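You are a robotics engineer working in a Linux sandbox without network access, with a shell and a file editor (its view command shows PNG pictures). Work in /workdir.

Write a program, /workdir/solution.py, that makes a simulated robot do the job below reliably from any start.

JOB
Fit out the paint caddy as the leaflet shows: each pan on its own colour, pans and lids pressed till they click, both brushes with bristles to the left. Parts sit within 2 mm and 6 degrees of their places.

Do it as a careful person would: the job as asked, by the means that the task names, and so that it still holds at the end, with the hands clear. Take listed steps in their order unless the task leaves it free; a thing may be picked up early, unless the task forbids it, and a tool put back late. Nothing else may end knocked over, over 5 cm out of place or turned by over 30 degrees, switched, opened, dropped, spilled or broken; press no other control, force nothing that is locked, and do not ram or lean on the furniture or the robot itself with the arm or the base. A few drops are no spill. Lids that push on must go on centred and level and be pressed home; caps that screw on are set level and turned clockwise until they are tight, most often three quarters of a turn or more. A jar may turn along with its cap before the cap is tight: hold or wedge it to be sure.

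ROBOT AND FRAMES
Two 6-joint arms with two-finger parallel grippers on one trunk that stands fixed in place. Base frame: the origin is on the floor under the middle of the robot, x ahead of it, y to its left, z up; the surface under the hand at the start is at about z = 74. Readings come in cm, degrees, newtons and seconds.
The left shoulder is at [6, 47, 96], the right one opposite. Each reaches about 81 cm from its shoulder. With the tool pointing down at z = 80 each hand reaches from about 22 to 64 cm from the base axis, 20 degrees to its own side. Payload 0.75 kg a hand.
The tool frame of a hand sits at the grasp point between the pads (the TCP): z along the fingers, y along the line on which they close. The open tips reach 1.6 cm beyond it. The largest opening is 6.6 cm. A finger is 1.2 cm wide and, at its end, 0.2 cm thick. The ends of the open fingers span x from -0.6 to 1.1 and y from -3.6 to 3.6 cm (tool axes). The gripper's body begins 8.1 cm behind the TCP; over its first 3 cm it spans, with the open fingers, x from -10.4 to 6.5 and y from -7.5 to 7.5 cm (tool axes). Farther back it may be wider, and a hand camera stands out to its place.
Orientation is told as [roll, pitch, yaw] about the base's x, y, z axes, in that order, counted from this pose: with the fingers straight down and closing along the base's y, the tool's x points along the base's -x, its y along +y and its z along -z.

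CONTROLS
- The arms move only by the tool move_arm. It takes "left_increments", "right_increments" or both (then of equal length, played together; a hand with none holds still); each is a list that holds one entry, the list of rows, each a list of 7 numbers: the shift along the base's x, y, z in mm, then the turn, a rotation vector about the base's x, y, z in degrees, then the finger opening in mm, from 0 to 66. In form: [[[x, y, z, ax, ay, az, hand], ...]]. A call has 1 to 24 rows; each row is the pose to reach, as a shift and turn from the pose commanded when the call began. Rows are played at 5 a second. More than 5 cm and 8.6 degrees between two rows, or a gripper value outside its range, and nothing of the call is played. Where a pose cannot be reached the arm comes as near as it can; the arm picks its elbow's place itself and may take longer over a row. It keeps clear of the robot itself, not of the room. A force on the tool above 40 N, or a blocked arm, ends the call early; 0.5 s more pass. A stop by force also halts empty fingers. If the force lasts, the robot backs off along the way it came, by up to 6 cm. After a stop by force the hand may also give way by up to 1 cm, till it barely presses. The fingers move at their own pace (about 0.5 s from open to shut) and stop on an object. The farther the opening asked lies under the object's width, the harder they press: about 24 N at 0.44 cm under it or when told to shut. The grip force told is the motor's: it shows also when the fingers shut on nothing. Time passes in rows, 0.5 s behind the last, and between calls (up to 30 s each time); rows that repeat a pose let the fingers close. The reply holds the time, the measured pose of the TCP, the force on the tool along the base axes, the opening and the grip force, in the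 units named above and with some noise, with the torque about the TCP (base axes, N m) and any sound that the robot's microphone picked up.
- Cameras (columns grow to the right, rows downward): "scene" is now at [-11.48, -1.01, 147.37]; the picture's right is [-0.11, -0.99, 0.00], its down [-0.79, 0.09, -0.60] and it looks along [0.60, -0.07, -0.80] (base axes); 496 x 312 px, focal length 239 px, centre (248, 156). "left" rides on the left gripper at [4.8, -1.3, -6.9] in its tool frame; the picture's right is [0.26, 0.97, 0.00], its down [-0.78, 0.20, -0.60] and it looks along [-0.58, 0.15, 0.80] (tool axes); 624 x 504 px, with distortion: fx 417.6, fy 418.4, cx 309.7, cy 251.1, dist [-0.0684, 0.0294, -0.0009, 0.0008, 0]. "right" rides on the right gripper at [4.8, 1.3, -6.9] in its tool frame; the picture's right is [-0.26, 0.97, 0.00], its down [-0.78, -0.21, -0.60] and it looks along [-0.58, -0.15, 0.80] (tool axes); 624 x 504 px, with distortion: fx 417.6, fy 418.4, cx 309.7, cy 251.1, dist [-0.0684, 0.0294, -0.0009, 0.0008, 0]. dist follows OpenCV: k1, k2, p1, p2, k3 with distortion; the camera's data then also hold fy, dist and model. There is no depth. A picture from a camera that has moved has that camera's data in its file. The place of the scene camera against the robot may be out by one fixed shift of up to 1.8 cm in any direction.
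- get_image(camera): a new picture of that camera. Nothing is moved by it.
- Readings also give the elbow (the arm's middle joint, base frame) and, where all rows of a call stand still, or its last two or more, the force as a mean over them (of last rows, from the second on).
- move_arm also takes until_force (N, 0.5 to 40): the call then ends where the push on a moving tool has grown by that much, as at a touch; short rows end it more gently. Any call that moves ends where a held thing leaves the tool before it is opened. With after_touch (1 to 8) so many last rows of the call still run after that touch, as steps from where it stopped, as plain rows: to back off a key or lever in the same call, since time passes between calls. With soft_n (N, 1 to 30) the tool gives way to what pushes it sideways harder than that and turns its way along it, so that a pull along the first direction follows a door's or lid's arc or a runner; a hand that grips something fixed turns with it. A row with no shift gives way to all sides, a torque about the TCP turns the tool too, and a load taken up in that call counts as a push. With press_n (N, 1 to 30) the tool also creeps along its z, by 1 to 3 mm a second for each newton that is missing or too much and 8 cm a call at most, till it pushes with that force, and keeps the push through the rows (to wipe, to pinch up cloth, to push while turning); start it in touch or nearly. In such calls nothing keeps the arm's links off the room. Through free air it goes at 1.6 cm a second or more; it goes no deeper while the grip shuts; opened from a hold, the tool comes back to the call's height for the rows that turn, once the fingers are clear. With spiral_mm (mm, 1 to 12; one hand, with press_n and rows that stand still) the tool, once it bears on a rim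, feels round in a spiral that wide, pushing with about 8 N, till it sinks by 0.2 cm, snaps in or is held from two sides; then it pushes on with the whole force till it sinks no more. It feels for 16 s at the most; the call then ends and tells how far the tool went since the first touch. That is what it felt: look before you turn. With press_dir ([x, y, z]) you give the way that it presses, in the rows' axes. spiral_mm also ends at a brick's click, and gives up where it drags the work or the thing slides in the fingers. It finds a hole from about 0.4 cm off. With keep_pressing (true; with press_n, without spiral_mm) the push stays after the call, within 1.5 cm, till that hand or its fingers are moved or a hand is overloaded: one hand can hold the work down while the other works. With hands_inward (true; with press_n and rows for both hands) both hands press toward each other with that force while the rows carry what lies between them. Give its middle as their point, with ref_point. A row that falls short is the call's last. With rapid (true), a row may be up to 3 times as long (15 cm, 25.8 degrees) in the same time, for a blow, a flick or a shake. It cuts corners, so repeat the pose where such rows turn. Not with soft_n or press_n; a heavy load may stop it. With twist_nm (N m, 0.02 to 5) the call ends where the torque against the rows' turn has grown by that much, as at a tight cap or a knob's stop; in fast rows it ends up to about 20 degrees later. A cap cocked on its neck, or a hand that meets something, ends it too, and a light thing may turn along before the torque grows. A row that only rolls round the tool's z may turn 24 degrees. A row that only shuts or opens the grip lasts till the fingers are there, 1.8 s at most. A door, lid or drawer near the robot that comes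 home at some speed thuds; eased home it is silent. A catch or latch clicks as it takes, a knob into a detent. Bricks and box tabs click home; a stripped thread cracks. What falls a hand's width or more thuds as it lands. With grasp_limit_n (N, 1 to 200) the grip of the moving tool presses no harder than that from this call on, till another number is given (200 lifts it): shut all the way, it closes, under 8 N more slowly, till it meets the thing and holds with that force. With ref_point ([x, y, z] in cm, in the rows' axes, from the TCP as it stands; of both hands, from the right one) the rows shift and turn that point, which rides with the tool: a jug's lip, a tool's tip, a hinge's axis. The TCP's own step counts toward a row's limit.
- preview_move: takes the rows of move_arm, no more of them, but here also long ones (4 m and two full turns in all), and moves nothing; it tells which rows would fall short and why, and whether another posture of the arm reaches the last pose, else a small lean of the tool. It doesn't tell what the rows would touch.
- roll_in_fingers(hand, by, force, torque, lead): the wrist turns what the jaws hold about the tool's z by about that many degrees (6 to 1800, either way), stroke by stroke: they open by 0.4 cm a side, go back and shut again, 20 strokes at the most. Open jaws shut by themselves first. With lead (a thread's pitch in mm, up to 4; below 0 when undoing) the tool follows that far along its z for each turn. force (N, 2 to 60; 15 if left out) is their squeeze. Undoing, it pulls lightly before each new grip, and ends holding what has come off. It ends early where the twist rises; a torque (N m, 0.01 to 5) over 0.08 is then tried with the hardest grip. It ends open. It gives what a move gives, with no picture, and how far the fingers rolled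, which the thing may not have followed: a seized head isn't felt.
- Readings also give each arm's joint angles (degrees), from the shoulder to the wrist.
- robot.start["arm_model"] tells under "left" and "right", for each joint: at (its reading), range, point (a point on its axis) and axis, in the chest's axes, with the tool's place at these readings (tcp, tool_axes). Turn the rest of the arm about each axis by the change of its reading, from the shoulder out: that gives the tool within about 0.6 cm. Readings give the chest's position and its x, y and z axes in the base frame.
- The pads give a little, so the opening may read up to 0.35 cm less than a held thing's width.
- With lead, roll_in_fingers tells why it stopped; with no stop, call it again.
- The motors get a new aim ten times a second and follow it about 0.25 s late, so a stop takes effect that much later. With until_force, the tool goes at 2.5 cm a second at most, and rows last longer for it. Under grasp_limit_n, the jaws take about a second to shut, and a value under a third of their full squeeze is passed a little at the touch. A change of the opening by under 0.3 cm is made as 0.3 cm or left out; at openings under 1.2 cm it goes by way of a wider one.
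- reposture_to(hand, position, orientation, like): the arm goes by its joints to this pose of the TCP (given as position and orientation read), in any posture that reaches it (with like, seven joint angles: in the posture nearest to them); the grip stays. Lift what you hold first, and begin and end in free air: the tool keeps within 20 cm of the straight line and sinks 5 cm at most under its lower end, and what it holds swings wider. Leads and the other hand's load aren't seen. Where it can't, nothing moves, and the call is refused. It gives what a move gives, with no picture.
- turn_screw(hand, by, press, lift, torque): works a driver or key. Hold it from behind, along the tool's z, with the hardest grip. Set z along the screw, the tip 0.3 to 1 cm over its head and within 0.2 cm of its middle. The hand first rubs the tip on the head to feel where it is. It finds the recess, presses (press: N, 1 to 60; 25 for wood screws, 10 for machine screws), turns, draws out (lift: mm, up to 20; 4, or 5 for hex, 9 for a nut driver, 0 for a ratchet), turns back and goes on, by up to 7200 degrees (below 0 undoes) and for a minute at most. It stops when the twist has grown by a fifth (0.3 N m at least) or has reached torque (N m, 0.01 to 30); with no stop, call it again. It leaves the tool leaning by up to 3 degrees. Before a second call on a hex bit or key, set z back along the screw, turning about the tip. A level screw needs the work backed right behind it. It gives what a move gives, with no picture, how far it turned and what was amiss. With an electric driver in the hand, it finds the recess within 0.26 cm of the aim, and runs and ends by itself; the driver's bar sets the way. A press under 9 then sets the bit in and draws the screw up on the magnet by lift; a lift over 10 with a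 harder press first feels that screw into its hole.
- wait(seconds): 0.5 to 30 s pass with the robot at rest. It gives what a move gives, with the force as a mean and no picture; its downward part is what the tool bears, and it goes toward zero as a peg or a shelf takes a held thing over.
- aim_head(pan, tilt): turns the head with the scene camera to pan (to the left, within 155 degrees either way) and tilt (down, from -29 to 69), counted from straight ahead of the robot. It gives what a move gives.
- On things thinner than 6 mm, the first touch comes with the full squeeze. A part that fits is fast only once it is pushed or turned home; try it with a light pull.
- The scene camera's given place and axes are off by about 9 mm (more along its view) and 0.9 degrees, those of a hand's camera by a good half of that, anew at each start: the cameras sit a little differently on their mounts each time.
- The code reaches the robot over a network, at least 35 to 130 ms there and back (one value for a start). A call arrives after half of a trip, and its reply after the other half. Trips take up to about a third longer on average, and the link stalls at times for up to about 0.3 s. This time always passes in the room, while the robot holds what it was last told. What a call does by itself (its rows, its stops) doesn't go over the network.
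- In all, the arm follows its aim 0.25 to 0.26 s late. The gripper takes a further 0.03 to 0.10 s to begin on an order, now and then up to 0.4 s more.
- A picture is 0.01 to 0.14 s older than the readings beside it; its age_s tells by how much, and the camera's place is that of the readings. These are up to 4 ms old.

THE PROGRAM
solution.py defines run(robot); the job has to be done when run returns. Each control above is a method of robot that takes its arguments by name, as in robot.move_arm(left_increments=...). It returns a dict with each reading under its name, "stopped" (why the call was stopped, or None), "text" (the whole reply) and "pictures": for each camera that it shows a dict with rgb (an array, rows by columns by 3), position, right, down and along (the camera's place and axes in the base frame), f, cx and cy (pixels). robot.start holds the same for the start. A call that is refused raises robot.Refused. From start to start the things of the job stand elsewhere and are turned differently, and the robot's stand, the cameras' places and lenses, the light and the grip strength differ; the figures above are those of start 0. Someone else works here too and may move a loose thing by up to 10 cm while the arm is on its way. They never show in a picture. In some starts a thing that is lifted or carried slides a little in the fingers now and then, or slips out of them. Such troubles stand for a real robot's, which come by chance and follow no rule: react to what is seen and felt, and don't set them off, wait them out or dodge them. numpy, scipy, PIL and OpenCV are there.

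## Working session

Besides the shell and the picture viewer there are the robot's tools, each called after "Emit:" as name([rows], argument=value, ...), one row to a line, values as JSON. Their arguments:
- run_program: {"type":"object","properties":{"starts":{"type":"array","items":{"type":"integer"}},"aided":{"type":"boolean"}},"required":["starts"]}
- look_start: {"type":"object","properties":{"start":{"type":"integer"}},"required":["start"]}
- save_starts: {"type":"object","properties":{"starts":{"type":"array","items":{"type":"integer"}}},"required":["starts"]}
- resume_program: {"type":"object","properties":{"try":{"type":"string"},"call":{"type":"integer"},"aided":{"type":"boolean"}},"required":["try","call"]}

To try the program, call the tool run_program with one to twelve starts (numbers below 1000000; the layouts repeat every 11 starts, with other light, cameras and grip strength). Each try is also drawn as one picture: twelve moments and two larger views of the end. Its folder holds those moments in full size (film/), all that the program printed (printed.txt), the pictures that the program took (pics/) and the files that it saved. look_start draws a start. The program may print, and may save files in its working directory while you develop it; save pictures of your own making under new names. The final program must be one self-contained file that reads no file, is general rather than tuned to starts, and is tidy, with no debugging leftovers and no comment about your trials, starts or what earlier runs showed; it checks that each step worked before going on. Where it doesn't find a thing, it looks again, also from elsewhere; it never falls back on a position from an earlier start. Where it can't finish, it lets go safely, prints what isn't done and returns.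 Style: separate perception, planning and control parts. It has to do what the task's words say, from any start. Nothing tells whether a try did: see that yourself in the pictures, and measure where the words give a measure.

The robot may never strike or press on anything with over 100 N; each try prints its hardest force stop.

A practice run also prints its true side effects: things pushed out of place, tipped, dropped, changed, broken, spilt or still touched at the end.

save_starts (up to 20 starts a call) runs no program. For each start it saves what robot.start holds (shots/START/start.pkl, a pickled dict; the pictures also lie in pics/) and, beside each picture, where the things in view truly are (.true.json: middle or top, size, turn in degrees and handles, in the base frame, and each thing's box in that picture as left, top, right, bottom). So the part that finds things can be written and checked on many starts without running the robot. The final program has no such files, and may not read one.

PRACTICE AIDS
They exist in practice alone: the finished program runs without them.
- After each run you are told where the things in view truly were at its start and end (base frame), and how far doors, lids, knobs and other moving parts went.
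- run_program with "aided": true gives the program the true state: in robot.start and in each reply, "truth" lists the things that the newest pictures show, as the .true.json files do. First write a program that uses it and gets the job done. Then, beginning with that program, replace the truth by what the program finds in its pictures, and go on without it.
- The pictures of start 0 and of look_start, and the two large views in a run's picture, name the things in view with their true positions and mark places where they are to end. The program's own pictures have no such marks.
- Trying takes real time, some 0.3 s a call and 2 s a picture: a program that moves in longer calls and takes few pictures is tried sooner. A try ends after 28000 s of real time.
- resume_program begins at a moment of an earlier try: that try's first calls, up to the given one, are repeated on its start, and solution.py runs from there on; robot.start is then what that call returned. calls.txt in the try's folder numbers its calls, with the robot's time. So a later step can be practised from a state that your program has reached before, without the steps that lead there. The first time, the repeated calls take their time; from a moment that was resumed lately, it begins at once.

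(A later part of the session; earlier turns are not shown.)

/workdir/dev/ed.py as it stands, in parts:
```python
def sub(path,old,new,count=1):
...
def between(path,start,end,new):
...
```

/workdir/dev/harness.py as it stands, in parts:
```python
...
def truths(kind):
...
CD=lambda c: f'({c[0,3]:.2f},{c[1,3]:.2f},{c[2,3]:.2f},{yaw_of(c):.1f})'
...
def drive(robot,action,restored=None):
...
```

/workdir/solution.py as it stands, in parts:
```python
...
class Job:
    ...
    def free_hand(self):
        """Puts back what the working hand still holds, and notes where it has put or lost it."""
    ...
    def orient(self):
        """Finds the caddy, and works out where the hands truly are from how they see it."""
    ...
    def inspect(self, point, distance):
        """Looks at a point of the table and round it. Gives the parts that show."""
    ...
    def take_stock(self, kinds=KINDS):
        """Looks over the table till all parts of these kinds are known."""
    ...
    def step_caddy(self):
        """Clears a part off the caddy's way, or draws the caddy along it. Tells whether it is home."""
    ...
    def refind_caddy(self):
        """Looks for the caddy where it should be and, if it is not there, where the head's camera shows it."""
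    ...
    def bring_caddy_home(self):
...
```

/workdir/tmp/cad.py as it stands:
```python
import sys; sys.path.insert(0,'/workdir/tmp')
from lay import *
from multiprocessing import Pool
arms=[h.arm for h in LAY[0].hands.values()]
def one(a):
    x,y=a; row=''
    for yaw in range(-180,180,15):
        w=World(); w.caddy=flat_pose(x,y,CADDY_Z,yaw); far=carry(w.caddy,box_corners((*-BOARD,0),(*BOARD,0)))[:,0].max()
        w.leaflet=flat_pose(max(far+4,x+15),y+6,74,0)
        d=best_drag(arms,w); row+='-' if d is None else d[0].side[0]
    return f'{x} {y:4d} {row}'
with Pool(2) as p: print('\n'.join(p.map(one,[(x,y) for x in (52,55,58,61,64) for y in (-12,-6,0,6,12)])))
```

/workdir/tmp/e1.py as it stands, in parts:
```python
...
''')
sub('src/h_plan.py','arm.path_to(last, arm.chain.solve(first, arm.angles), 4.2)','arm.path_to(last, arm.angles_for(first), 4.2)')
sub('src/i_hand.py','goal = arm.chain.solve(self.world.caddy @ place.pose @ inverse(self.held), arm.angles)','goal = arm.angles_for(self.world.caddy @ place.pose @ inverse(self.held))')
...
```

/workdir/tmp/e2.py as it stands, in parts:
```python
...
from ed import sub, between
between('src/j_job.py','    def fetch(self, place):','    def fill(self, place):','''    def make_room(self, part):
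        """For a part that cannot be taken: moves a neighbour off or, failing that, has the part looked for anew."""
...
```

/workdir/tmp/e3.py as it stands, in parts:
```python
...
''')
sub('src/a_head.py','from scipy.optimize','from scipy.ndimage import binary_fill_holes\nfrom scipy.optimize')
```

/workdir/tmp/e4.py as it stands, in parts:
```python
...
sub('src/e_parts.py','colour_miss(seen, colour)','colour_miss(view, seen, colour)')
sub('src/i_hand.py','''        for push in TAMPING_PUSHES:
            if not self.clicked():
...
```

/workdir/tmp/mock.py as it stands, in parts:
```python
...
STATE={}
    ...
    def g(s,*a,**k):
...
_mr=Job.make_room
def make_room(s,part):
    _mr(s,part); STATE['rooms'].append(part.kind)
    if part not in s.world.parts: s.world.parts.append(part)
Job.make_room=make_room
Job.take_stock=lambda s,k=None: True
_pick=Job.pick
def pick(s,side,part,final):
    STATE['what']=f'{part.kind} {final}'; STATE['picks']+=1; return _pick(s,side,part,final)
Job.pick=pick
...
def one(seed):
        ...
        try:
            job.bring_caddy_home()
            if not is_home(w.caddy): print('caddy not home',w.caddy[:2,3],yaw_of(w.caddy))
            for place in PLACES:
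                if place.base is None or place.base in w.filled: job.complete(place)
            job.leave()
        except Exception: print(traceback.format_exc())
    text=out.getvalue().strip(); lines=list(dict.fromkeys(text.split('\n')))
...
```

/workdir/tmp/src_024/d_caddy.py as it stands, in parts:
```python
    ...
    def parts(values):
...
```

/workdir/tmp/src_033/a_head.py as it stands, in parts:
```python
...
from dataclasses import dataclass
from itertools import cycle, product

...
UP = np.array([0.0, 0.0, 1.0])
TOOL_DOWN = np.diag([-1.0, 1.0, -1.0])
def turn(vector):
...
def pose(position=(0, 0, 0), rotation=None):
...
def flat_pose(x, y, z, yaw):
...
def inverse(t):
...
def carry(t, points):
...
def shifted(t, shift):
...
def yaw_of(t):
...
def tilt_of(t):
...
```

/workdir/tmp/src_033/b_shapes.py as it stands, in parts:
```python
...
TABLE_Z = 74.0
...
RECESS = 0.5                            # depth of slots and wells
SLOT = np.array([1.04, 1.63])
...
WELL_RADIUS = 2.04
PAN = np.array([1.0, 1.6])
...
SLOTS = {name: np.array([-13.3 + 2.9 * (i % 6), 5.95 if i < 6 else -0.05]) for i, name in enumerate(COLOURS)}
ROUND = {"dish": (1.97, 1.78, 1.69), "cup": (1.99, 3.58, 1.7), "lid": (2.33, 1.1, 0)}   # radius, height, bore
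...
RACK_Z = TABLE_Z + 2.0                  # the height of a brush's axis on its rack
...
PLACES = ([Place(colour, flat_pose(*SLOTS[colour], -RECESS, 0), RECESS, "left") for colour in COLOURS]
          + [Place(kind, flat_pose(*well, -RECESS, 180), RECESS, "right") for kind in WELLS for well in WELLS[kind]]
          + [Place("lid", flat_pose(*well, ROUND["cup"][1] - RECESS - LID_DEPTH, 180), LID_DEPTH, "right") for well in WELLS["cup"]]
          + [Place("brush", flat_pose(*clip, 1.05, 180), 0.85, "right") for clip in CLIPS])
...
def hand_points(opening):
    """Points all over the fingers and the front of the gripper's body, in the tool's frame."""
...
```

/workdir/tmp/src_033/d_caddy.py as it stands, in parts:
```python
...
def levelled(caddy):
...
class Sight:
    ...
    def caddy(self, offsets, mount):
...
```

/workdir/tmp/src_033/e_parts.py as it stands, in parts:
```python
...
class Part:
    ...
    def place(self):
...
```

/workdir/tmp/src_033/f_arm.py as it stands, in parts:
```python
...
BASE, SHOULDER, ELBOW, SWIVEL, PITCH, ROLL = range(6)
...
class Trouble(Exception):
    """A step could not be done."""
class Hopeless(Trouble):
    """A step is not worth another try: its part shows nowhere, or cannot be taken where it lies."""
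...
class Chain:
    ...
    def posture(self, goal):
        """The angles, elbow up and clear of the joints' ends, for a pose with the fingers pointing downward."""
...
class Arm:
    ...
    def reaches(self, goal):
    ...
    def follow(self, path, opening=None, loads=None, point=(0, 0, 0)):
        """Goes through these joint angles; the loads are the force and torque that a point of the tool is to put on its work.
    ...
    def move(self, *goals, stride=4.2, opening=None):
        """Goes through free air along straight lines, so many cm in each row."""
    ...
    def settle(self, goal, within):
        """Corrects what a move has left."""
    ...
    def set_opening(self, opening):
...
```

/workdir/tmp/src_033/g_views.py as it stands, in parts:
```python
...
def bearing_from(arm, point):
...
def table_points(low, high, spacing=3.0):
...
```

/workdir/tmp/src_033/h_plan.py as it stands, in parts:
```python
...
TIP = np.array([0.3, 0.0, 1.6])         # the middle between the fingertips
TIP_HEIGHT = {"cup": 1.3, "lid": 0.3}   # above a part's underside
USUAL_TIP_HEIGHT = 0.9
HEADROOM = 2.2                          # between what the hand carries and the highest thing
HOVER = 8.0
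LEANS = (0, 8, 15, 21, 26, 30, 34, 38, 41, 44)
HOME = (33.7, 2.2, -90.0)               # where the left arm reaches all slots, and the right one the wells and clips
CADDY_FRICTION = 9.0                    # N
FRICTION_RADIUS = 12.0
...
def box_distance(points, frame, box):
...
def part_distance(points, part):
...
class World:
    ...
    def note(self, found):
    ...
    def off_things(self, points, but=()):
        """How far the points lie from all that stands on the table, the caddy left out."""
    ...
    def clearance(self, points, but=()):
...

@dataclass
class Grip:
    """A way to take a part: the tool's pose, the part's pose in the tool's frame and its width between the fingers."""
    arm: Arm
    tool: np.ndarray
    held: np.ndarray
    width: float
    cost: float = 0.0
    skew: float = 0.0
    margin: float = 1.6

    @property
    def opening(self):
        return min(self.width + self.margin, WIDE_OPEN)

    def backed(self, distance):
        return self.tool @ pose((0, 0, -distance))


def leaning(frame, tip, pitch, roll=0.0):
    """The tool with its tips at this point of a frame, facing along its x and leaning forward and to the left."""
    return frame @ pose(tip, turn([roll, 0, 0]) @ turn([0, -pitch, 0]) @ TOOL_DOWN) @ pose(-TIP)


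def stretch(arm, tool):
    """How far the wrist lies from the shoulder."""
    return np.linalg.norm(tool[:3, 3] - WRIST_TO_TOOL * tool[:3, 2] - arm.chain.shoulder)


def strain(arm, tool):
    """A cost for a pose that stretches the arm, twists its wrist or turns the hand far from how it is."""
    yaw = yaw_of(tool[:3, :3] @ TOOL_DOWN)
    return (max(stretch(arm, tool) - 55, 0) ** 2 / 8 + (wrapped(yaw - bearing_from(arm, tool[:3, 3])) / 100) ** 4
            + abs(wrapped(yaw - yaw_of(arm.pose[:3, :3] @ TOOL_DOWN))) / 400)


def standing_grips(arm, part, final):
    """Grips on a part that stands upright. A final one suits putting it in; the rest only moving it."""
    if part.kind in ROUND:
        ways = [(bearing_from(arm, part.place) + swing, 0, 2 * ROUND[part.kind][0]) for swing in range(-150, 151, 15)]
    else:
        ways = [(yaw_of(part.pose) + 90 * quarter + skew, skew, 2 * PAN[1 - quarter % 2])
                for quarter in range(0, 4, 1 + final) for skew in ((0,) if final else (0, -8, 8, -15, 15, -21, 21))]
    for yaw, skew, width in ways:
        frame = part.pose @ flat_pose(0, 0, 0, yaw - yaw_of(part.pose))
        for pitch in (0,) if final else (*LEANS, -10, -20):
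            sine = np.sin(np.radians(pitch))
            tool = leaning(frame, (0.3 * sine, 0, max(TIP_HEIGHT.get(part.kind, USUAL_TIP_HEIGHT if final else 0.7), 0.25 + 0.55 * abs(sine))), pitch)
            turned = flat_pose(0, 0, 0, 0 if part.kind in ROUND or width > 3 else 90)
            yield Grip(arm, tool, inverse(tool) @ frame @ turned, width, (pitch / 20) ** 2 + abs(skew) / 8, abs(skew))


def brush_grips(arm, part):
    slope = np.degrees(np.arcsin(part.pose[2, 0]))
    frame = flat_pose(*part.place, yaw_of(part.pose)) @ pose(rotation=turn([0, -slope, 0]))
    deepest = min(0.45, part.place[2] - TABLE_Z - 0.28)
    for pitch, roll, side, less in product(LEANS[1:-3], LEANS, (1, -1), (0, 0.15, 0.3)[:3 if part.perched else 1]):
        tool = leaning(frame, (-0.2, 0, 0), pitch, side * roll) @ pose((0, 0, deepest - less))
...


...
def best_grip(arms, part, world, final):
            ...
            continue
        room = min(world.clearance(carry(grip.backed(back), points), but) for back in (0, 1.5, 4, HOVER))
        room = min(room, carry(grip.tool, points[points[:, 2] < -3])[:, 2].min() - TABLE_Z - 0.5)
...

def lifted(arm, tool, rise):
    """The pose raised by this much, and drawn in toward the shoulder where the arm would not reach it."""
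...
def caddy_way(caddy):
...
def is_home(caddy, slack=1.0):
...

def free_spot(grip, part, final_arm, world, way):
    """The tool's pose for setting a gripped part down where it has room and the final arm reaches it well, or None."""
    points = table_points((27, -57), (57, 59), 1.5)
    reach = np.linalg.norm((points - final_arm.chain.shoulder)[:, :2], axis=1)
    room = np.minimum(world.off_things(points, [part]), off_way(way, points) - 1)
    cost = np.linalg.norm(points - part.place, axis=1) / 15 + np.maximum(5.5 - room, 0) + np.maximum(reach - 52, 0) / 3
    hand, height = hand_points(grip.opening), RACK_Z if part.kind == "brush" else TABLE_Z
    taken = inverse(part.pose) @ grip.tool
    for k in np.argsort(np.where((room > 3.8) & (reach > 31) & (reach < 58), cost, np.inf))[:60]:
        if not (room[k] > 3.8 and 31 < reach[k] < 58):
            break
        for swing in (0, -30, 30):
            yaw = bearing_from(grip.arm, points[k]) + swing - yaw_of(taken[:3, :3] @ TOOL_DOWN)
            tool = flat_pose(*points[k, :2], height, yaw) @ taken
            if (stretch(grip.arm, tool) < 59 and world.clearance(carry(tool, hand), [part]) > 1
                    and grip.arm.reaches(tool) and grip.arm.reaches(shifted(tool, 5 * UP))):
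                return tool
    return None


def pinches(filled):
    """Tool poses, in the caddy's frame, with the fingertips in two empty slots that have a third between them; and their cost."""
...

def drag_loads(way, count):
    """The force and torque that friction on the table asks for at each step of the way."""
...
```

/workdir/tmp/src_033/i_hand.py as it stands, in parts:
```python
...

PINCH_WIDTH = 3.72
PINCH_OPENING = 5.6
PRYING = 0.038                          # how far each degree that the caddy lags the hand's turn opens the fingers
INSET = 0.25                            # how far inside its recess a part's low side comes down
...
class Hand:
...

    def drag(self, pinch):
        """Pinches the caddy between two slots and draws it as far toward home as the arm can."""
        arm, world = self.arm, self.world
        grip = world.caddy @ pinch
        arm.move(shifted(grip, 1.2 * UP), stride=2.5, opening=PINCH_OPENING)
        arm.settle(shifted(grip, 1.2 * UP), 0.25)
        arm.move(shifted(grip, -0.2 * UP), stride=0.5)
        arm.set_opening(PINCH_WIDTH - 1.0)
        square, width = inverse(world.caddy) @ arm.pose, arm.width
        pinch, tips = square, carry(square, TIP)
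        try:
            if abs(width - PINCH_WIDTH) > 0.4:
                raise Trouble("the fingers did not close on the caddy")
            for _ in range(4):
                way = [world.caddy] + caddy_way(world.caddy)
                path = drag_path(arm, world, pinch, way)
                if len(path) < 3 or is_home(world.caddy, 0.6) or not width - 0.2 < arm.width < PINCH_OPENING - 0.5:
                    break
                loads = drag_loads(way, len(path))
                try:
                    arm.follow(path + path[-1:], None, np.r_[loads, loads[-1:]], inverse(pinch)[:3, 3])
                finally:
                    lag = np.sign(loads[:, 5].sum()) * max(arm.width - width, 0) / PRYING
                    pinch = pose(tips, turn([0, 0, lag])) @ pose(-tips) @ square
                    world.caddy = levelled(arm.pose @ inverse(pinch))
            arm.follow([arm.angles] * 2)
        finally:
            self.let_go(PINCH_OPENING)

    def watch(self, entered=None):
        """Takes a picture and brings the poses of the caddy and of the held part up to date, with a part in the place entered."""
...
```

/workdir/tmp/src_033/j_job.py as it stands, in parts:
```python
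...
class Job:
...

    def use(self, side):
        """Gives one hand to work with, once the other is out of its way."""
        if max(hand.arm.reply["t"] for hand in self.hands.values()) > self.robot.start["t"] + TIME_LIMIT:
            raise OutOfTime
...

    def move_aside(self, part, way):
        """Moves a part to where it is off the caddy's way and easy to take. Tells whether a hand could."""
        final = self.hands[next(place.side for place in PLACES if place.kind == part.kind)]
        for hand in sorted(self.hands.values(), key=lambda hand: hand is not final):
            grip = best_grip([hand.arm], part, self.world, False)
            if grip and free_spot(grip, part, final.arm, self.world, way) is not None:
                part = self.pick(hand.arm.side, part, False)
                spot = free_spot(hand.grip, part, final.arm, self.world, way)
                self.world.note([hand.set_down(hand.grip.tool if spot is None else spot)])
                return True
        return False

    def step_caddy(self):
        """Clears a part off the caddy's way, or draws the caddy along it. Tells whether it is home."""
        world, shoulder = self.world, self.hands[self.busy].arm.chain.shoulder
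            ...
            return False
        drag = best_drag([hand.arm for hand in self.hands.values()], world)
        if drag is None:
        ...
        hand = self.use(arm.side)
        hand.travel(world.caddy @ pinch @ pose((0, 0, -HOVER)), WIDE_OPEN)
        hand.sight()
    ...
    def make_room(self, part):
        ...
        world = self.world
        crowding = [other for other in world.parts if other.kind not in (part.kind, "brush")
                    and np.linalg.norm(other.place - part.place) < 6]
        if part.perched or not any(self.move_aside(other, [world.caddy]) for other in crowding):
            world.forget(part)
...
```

```bash
cd /workdir; python3 - <<'E'
import sys; sys.path.insert(0,'dev')
from ed import *
sub('src/a_head.py','from itertools import cycle, product','from itertools import combinations, cycle, product')
between('src/h_plan.py','def pinches(filled)','def drag_loads','''@dataclass
class Pinch:
    """The tool's pose, in the caddy's frame, with the fingertips in two recesses, and the width of what lies between them.

    Only a firm one can turn the caddy; the others serve to draw it a little nearer.
    """
    tool: np.ndarray
    width: float
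    firm: bool
    cost: float

    @property
    def opening(self):
        return self.width + 1.9


def pinches(filled):
    """The ways to pinch the caddy. Firm are those in two slots that have a third between them."""
    for pair in combinations([place for place in PLACES if place.buried > 0 and place not in filled], 2):
        ends = np.array([place.pose[:2, 3] for place in pair])
        apart = np.abs(ends[1] - ends[0])
        axis, slots = apart.argmax(), pair[0].kind in SLOTS
        width = apart[axis] - 2 * (SLOT[axis] if slots else WELL_RADIUS)
        if apart.min() > 0.01 or not 1.5 < width < 4:
            continue
        firm = slots and axis == 0
        for yaw, pitch in product((0, 180) if axis else (90, -90), (0, 10, 20, 30)):
            depth = RECESS - 0.5 * np.sin(np.radians(pitch))
            tool = leaning(flat_pose(*ends.mean(0), 0, yaw), (0, 0, -depth), pitch)
            if all(box_distance(hand_points(width + 1.9), inverse(tool), place.box).min() > 0.2 for place in filled):
                yield Pinch(tool, width, firm, pitch / 10 + np.linalg.norm(ends.mean(0)) / 2 + 200 * (not firm))


def drag_path(arm, world, tool, way):
    """The arm's joint angles for as much of the way as it can follow with the tool at this pose in the caddy's frame."""
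    path, hand = [], hand_points(6.0)
    for step in way:
        angles = arm.chain.posture(step @ tool) if stretch(arm, step @ tool) < 59.2 else None
        if angles is None or (path and np.abs(angles - path[-1]).max() > 30) or world.off_things(carry(step @ tool, hand)).min() < 0.5:
            break
        path.append(angles)
    return path


def best_drag(arms, world):
    """The arm and the pinch that take the caddy farthest along its way in one go."""
    whole, rated = [world.caddy] + caddy_way(world.caddy), []
    for arm, pinch in product(arms, pinches(world.filled)):
        way = whole if pinch.firm else whole[:SHORT_DRAG]
        steps = next((k for k, step in enumerate(way) if stretch(arm, step @ pinch.tool) > 59.2), len(way))
        rated.append((pinch.cost - steps, steps, arm, pinch))
    best = (np.inf, None)
    for bound, most, arm, pinch in sorted(rated, key=lambda item: item[0]):
        if bound >= best[0]:
            break
        path = drag_path(arm, world, pinch.tool, whole[:most])
        if len(path) > 2 and arm.reaches(world.caddy @ pinch.tool @ pose((0, 0, -HOVER))):
            cost = bound + most - len(path) + max(abs(path[-1][ROLL]) - 120, 0) / 15
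            best = min(best, (cost, (arm, pinch)), key=lambda item: item[0])
    return best[1]


''')
sub('src/h_plan.py','CADDY_FRICTION = 9.0 ','SHORT_DRAG = 9                          # steps of the caddy\'s way\nCADDY_FRICTION = 9.0 ')
sub('src/i_hand.py','PINCH_WIDTH = 3.72\nPINCH_OPENING = 5.6\n','')
between('src/i_hand.py','    def drag(self, pinch)','    def watch','''    def drag(self, pinch):
        """Pinches the caddy between two recesses and draws it as far toward home as the arm and the pinch allow."""
        arm, world = self.arm, self.world
        grip = world.caddy @ pinch.tool
        arm.move(shifted(grip, 1.2 * UP), stride=2.5, opening=pinch.opening)
        arm.settle(shifted(grip, 1.2 * UP), 0.25)
        arm.move(shifted(grip, -0.2 * UP), stride=0.5)
        arm.set_opening(pinch.width - 1.0)
        square, width = inverse(world.caddy) @ arm.pose, arm.width
        tool, tips = square, carry(square, TIP)
        try:
            if abs(width - pinch.width) > 0.4:
                raise Trouble("the fingers did not close on the caddy")
            for _ in range(4 if pinch.firm else 1):
                way = [world.caddy] + caddy_way(world.caddy)
                path = drag_path(arm, world, tool, way if pinch.firm else way[:SHORT_DRAG])
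                if len(path) < 3 or is_home(world.caddy, 0.6) or not width - 0.2 < arm.width < pinch.opening - 0.5:
                    break
                loads = drag_loads(way, len(path))
                try:
                    arm.follow(path + path[-1:], None, np.r_[loads, loads[-1:]], inverse(tool)[:3, 3])
                finally:
                    lag = np.sign(loads[:, 5].sum()) * max(arm.width - width, 0) / PRYING
                    tool = pose(tips, turn([0, 0, lag])) @ pose(-tips) @ square
                    world.caddy = levelled(arm.pose @ inverse(tool))
            arm.follow([arm.angles] * 2)
        finally:
            self.let_go(pinch.opening)

''')
sub('src/j_job.py','hand.travel(world.caddy @ pinch @ pose','hand.travel(world.caddy @ pinch.tool @ pose')
sub('tmp/cad.py',"d[0].side[0]","d[0].side[0] if d[1].firm else {2.7:'X',1.7:'W',3.4:'V'}[round(d[1].width,1)]")
E
./build.sh; time python3 tmp/cad.py
```

```text
52  -12 rrrrrrrrrrrrrrrrrrrrrrrr
52   -6 rrXXlrrrrrrrrrrrrrrrrrrr
52    0 rllllllrlrrrlllllllrrrrr
52    6 lllllllllllllllllllrrrrr
52   12 lllllllllllllllllllllrll
55  -12 rrXXrrrrrrrrrrrrrrrrrrrr
55   -6 rXXVVlrrrrrrrrrrrrrrrrrr
55    0 rVllllllrrrrllllllrrrrrr
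55    6 lllllllllllllllllllrrrrr
55   12 lllllllllllllllllllrrXXl
58  -12 rXXXVrrrrrrrrrrrrrrrrrrr
58   -6 rXXXVWWrrrrrrrrrrrrrrrrr
58    0 VXXXlllllXrrlllllrrrrrrr
58    6 WWlllllllllllllllllrrrrV
58   12 lllllllllllllllllllrlXXV
61  -12 VVVXVWrrrrrrrrrrrrrrrrrr
61   -6 XVVXVWWWrrrrrrrrrrrrrrrr
61    0 VVVVVlllXXXllllllrrrrrrV
61    6 WWWllllllllllllllllrrVVV
61   12 VlllllllllllllllllllVVXX
64  -12 XXVVWWWrrrrrrrrrrrrrrrrr
64   -6 VXXVVWWWWXrrrrXXrrrrrrrW
64    0 WVVVV---XXXXlllllrrrrrVW
64    6 WWWWVllllXXlllllllWrVXVV
64   12 WWWlllllllllllllllllXXVV
real	0m20.727s
user	0m40.362s
sys	0m0.134s
```

```bash
cd /workdir; python3 - <<'E'
import sys; sys.path.insert(0,'dev')
from ed import *
sub('src/h_plan.py','HOME = (33.7','''SKEWS = (0, -8, 8, -15, 15, -21, 21)    # between the fingers and a pan's sides
FAR_LEANS = ((44, 0.7), (47, 0), (47, 0.7), (50, 0), (50, 0.7))     # lean, and how far the tips stay short of the middle
FAR_SKEWS = (-29, 29, -37, 37, -45, 45)
LAST_RESORT = 100.0                     # the cost of a grip or pinch that is used only where no other will do
HOME = (33.7''')
sub('src/h_plan.py','200 * (not firm)','LAST_RESORT * (not firm)')
between('src/h_plan.py','def standing_grips','def brush_grips','''def standing_grips(arm, part, final):
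    """Grips on a part that stands upright. A final one suits putting it in; the rest only moving it."""
    if part.kind in ROUND:
        ways = [(bearing_from(arm, part.place) + swing, 0, 2 * ROUND[part.kind][0]) for swing in range(-150, 151, 15)]
    else:
        ways = [(yaw_of(part.pose) + 90 * quarter + skew, skew, 2 * PAN[1 - quarter % 2])
                for quarter in range(0, 4, 1 + final) for skew in ((0,) if final else SKEWS + FAR_SKEWS)]
    leans = [(0, 0)] if final else [*product((*LEANS, -10, -20), [0]), *FAR_LEANS]
    for yaw, skew, width in ways:
        frame = part.pose @ flat_pose(0, 0, 0, yaw - yaw_of(part.pose))
        turned = flat_pose(0, 0, 0, 0 if part.kind in ROUND or width > 3 else 90)
        for pitch, short in leans:
            sine = np.sin(np.radians(pitch))
            height = max(TIP_HEIGHT.get(part.kind, USUAL_TIP_HEIGHT if final else 0.7), 0.25 + 0.55 * abs(sine))
            tool = leaning(frame, (0.3 * sine - short, 0, height), pitch)
            cost = (pitch / 20) ** 2 + abs(skew) / 8 + 3 * short + LAST_RESORT * (skew in FAR_SKEWS or (pitch, short) in FAR_LEANS)
            margin = 1.6 + max(abs(skew) - SKEWS[-1], 0) / 15 * (width < 3)
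            yield Grip(arm, tool, inverse(tool) @ frame @ turned, width, cost, abs(skew), margin)


''')
sub('src/h_plan.py','''def lifted(arm''','''def blockers(arms, part, world):
    """The loose parts that stand in the way of the grip that this one could be taken with if it stood alone."""
    alone = copy.copy(world)
    alone.parts = [other for other in world.parts if other is part or other.kind == "brush"]
    grip = best_grip(arms, part, alone, False)
    if grip is None:
        return []
    points = np.concatenate([carry(grip.backed(back), hand_points(grip.opening)) for back in APPROACH])
    return [other for other in world.parts if other not in alone.parts and part_distance(points, other).min() < 0.5]


def lifted(arm''')
sub('src/h_plan.py','for back in (0, 1.5, 4, HOVER))','for back in APPROACH)')
sub('src/h_plan.py','HOVER = 8.0\n','HOVER = 8.0\nAPPROACH = (0, 1.5, 4, HOVER)\n')
between('src/h_plan.py','def free_spot','@dataclass\nclass Pinch','''def free_spot(grip, part, final_arm, world, way):
    """The tool's pose for setting a gripped part down where it has room and the final arm reaches it well, or better; or None."""
    points = table_points((27, -57), (63, 59), 1.5)
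    reach, own_reach = (np.linalg.norm((points - arm.chain.shoulder)[:, :2], axis=1) for arm in (final_arm, grip.arm))
    farthest = np.clip(np.linalg.norm((part.place - final_arm.chain.shoulder)[:2]) - 6, 58, 69)
    room = np.minimum(world.off_things(points, [part]), off_way(way, points) - 1)
    cost = np.linalg.norm(points - part.place, axis=1) / 15 + np.maximum(5.5 - room, 0) + np.maximum(reach - 52, 0) / 3
    free = np.flatnonzero((room > 3.8) & (reach > 31) & (reach < farthest) & (own_reach < 73))
    hand, height = hand_points(grip.opening), RACK_Z if part.kind == "brush" else TABLE_Z
    taken = inverse(part.pose) @ grip.tool
    for k, swing in product(free[np.argsort(cost[free])], (0, -30, 30)):
        yaw = bearing_from(grip.arm, points[k]) + swing - yaw_of(taken[:3, :3] @ TOOL_DOWN)
        tool = flat_pose(*points[k, :2], height, yaw) @ taken
        if (stretch(grip.arm, tool) < 59 and world.clearance(carry(tool, hand), [part]) > 1
                and grip.arm.reaches(tool) and grip.arm.reaches(shifted(tool, 5 * UP))):
            return tool
    return None


''')
between('src/j_job.py','    def move_aside','    def step_caddy','''    def move_aside(self, part, way):
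        """Moves a part to where it is off the caddy's way and easier to take. Tells whether a hand could."""
        final = self.hands[next(place.side for place in PLACES if place.kind == part.kind)].arm
        grips = filter(None, [best_grip([arm], part, self.world, False) for arm in self.arms])
        for grip in sorted(grips, key=lambda grip: (grip.cost > LAST_RESORT, grip.arm is not final)):
            if free_spot(grip, part, final, self.world, way) is not None:
                hand = self.hands[grip.arm.side]
                part = self.pick(grip.arm.side, part, False)
                spot = free_spot(hand.grip, part, final, self.world, way)
                self.world.note([hand.set_down(hand.grip.tool if spot is None else spot)])
                return True
        return False

''')
sub('src/j_job.py','''    def use(self, side):''','''    @property
    def arms(self):
        return [hand.arm for hand in self.hands.values()]

    def use(self, side):''')
sub('src/j_job.py','max(hand.arm.reply["t"] for hand in self.hands.values())','max(arm.reply["t"] for arm in self.arms)')
sub('src/j_job.py','best_drag([hand.arm for hand in self.hands.values()], world)','best_drag(self.arms, world)')
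sub('src/j_job.py','''        crowding = [other for other in world.parts if other.kind not in (part.kind, "brush")
                    and np.linalg.norm(other.place - part.place) < 6]
        if part.perched or not any(self.move_aside(other, [world.caddy]) for other in crowding):''','''        if part.perched or not any(self.move_aside(other, [world.caddy]) for other in blockers(self.arms, part, world)):''')
sub('tmp/mock.py','''            if not is_home(w.caddy): print('caddy not home',w.caddy[:2,3],yaw_of(w.caddy))
''','''            if not is_home(w.caddy): print('caddy not home',w.caddy[:2,3],yaw_of(w.caddy)); raise SystemError
''')
sub('tmp/mock.py','''        except Exception: print(traceback''','''        except SystemError: pass
        except Exception: print(traceback''')
sub('tmp/mock.py','''    _mr(s,part); STATE['rooms'].append(part.kind)
    if part not in s.world.parts: s.world.parts.append(part)''','''    _mr(s,part); STATE['rooms'].append(part.kind)
    if part not in s.world.parts:
        s.world.parts.append(part)
        if STATE['rooms'].count(part.kind)>2: raise Hopeless('stuck '+part.kind)''')
sub('tmp/mock.py','''    STATE['what']=f'{part.kind} {final}'; STATE['picks']+=1; return _pick(s,side,part,final)''','''    STATE['what']=f'{part.kind} {final}'; STATE['picks']+=1; r=_pick(s,side,part,final); g=s.hands[side].grip
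    if g.cost>100: print('resort',part.kind,part.place[:2].round(1),'lean',round(tilt_of(g.tool@np.diag([1,-1,-1,1]))),'skew',g.skew,round(g.cost-100,1))
    return r''')
E
./build.sh; time timeout 560 python3 tmp/mock.py l 4 9 12 13 14 19 28 31 37 42 50 51 55 56 2>&1 | cut -c1-420
```

```text
4 ['resort cup [ 71.8 -13.1] lean 47 skew 0 7.6', 'The caddy is fitted out.'] [] picks 28 drags 1 [] []
9 ['Trying again: the right arm cannot reach [45.5 -3.5 83.8]', 'The caddy is fitted out.'] [] picks 29 drags 1 [] []
13 ['resort gold [71.1 17.2] lean 44 skew 29 8.5', 'The caddy is fitted out.'] [] picks 27 drags 2 [] []
28 ['resort orange [79.3 39.6] lean 50 skew 0 8.3', 'The caddy is fitted out.'] [] picks 25 drags 1 [] []
31 ['resort gold [67.8  7.1] lean 47 skew 37 12.2', 'resort orange [73.  17.2] lean 47 skew 29 11.2', 'The caddy is fitted out.'] [] picks 29 drags 3 [] []
37 ['Giving up: stuck dish', 'Not done: dish'] [] picks 24 drags 1 ['dish', 'dish', 'dish'] [('dish', [75.0, -24.2], -78, 10.1, np.float64(72.7))]
42 ['resort teal [77.6 31.6] lean 47 skew 8 8.6', 'The caddy is fitted out.'] [] picks 27 drags 2 [] []
50 ['resort teal [78.4 41.6] lean 47 skew 29 9.1', 'The caddy is fitted out.'] [] picks 24 drags 1 [] []
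51 ['resort gold [72.  16.9] lean 47 skew 37 10.1', 'The caddy is fitted out.'] [] picks 25 drags 1 [] []
55 ['resort cup [67.4 -6.4] lean 47 skew 0 7.6', 'The caddy is fitted out.'] [] picks 25 drags 1 [] []
56 ['resort teal [75.  22.7] lean 47 skew 8 8.6', 'The caddy is fitted out.'] [] picks 32 drags 1 [] []
bad 1 of 14 picks 26.571428571428573
real	0m42.971s
user	1m19.317s
sys	0m0.195s
```

```bash
cd /workdir; cat > dev/driver_far.py <<'E'
import sys; sys.path.insert(0,'/workdir/dev')
from harness import *
def act(job):
    job.orient(); job.take_stock(); w=job.world
    rng=np.random.default_rng(int(abs(w.caddy[0,3])*1000))
    _sg=core.standing_grips
    far=[p for p in w.parts if p.kind!='brush' and min(np.linalg.norm((p.place-a.chain.shoulder)[:2]) for a in job.arms)>58]
    far.sort(key=lambda p:(p.place[1]<0,min(np.linalg.norm((p.place-a.chain.shoulder)[:2]) for a in job.arms)))
    for old in far:
        part=min((p for p in w.parts if p.kind==old.kind),key=lambda p:np.linalg.norm(p.place-old.place))
        for _ in range(12):
            pitch,short=FAR_LEANS[rng.integers(5)]; skew=0 if part.kind in ROUND else rng.choice([8,21,29,37,45])
            want=(pitch/20)**2+skew/8+3*short+100
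            core.standing_grips=lambda a,p,f: [g for g in _sg(a,p,f) if abs(g.cost-want)<1e-6]
            try:
                done=job.move_aside(part,caddy_way(w.caddy))
            except Trouble as e:
                print(part.kind,pitch,short,skew,'TROUBLE',e); job.free_hand(); job.inspect(part.place,22); print('    T',[(t['centre'],t['tilt'],t['yaw']) for t in truths(part.kind)],part.place); break
            if done:
                new=w.parts[-1]; hand=job.hands[job.busy]; job.inspect(new.place,22)
                print(part.kind,part.place[:2],'lean',pitch,short,'skew',skew,'w',hand.grip.width,hand.width,'->',new.place[:2],[(t['centre'],t['tilt']) for t in truths(part.kind) if np.linalg.norm(t['centre']-new.place)<6])
                break
    core.standing_grips=_sg
    _p=core.pinches
    for k in rng.permutation(3):
        width=(2.7,1.7,3.4)[k]
        for least in (25,15,-1):
            core.pinches=lambda f:[p for p in _p(f) if round(p.width,1)==width and tilt_of(p.tool@np.diag([1,-1,-1,1]))>least]
            d=best_drag(job.arms,w)
            if d: break
        if not d: print('no pinch',width); continue
        for _ in range(6):
            before=w.caddy; goal=([before]+caddy_way(before))[SHORT_DRAG-1]
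            try: job.step_caddy()
            except Trouble as e: print('TROUBLE',width,e); job.refind_caddy(); break
            if w.caddy is not before: break
        print('pinch',width,d[0].side,'lean',round(tilt_of(d[1].tool@np.diag([1,-1,-1,1]))),CD(before),'aim',CD(goal),'got',CD(w.caddy))
    core.pinches=_p
    job.bring_caddy_home(); print('home',CD(w.caddy))
def run(robot):
    drive(robot,act)
E
cp dev/driver_far.py solution.py; (nice timeout 1500 python3 tmp/mock.py 60 200 > tmp/mock1.txt 2>&1 &)
```

```text
(no output)
```

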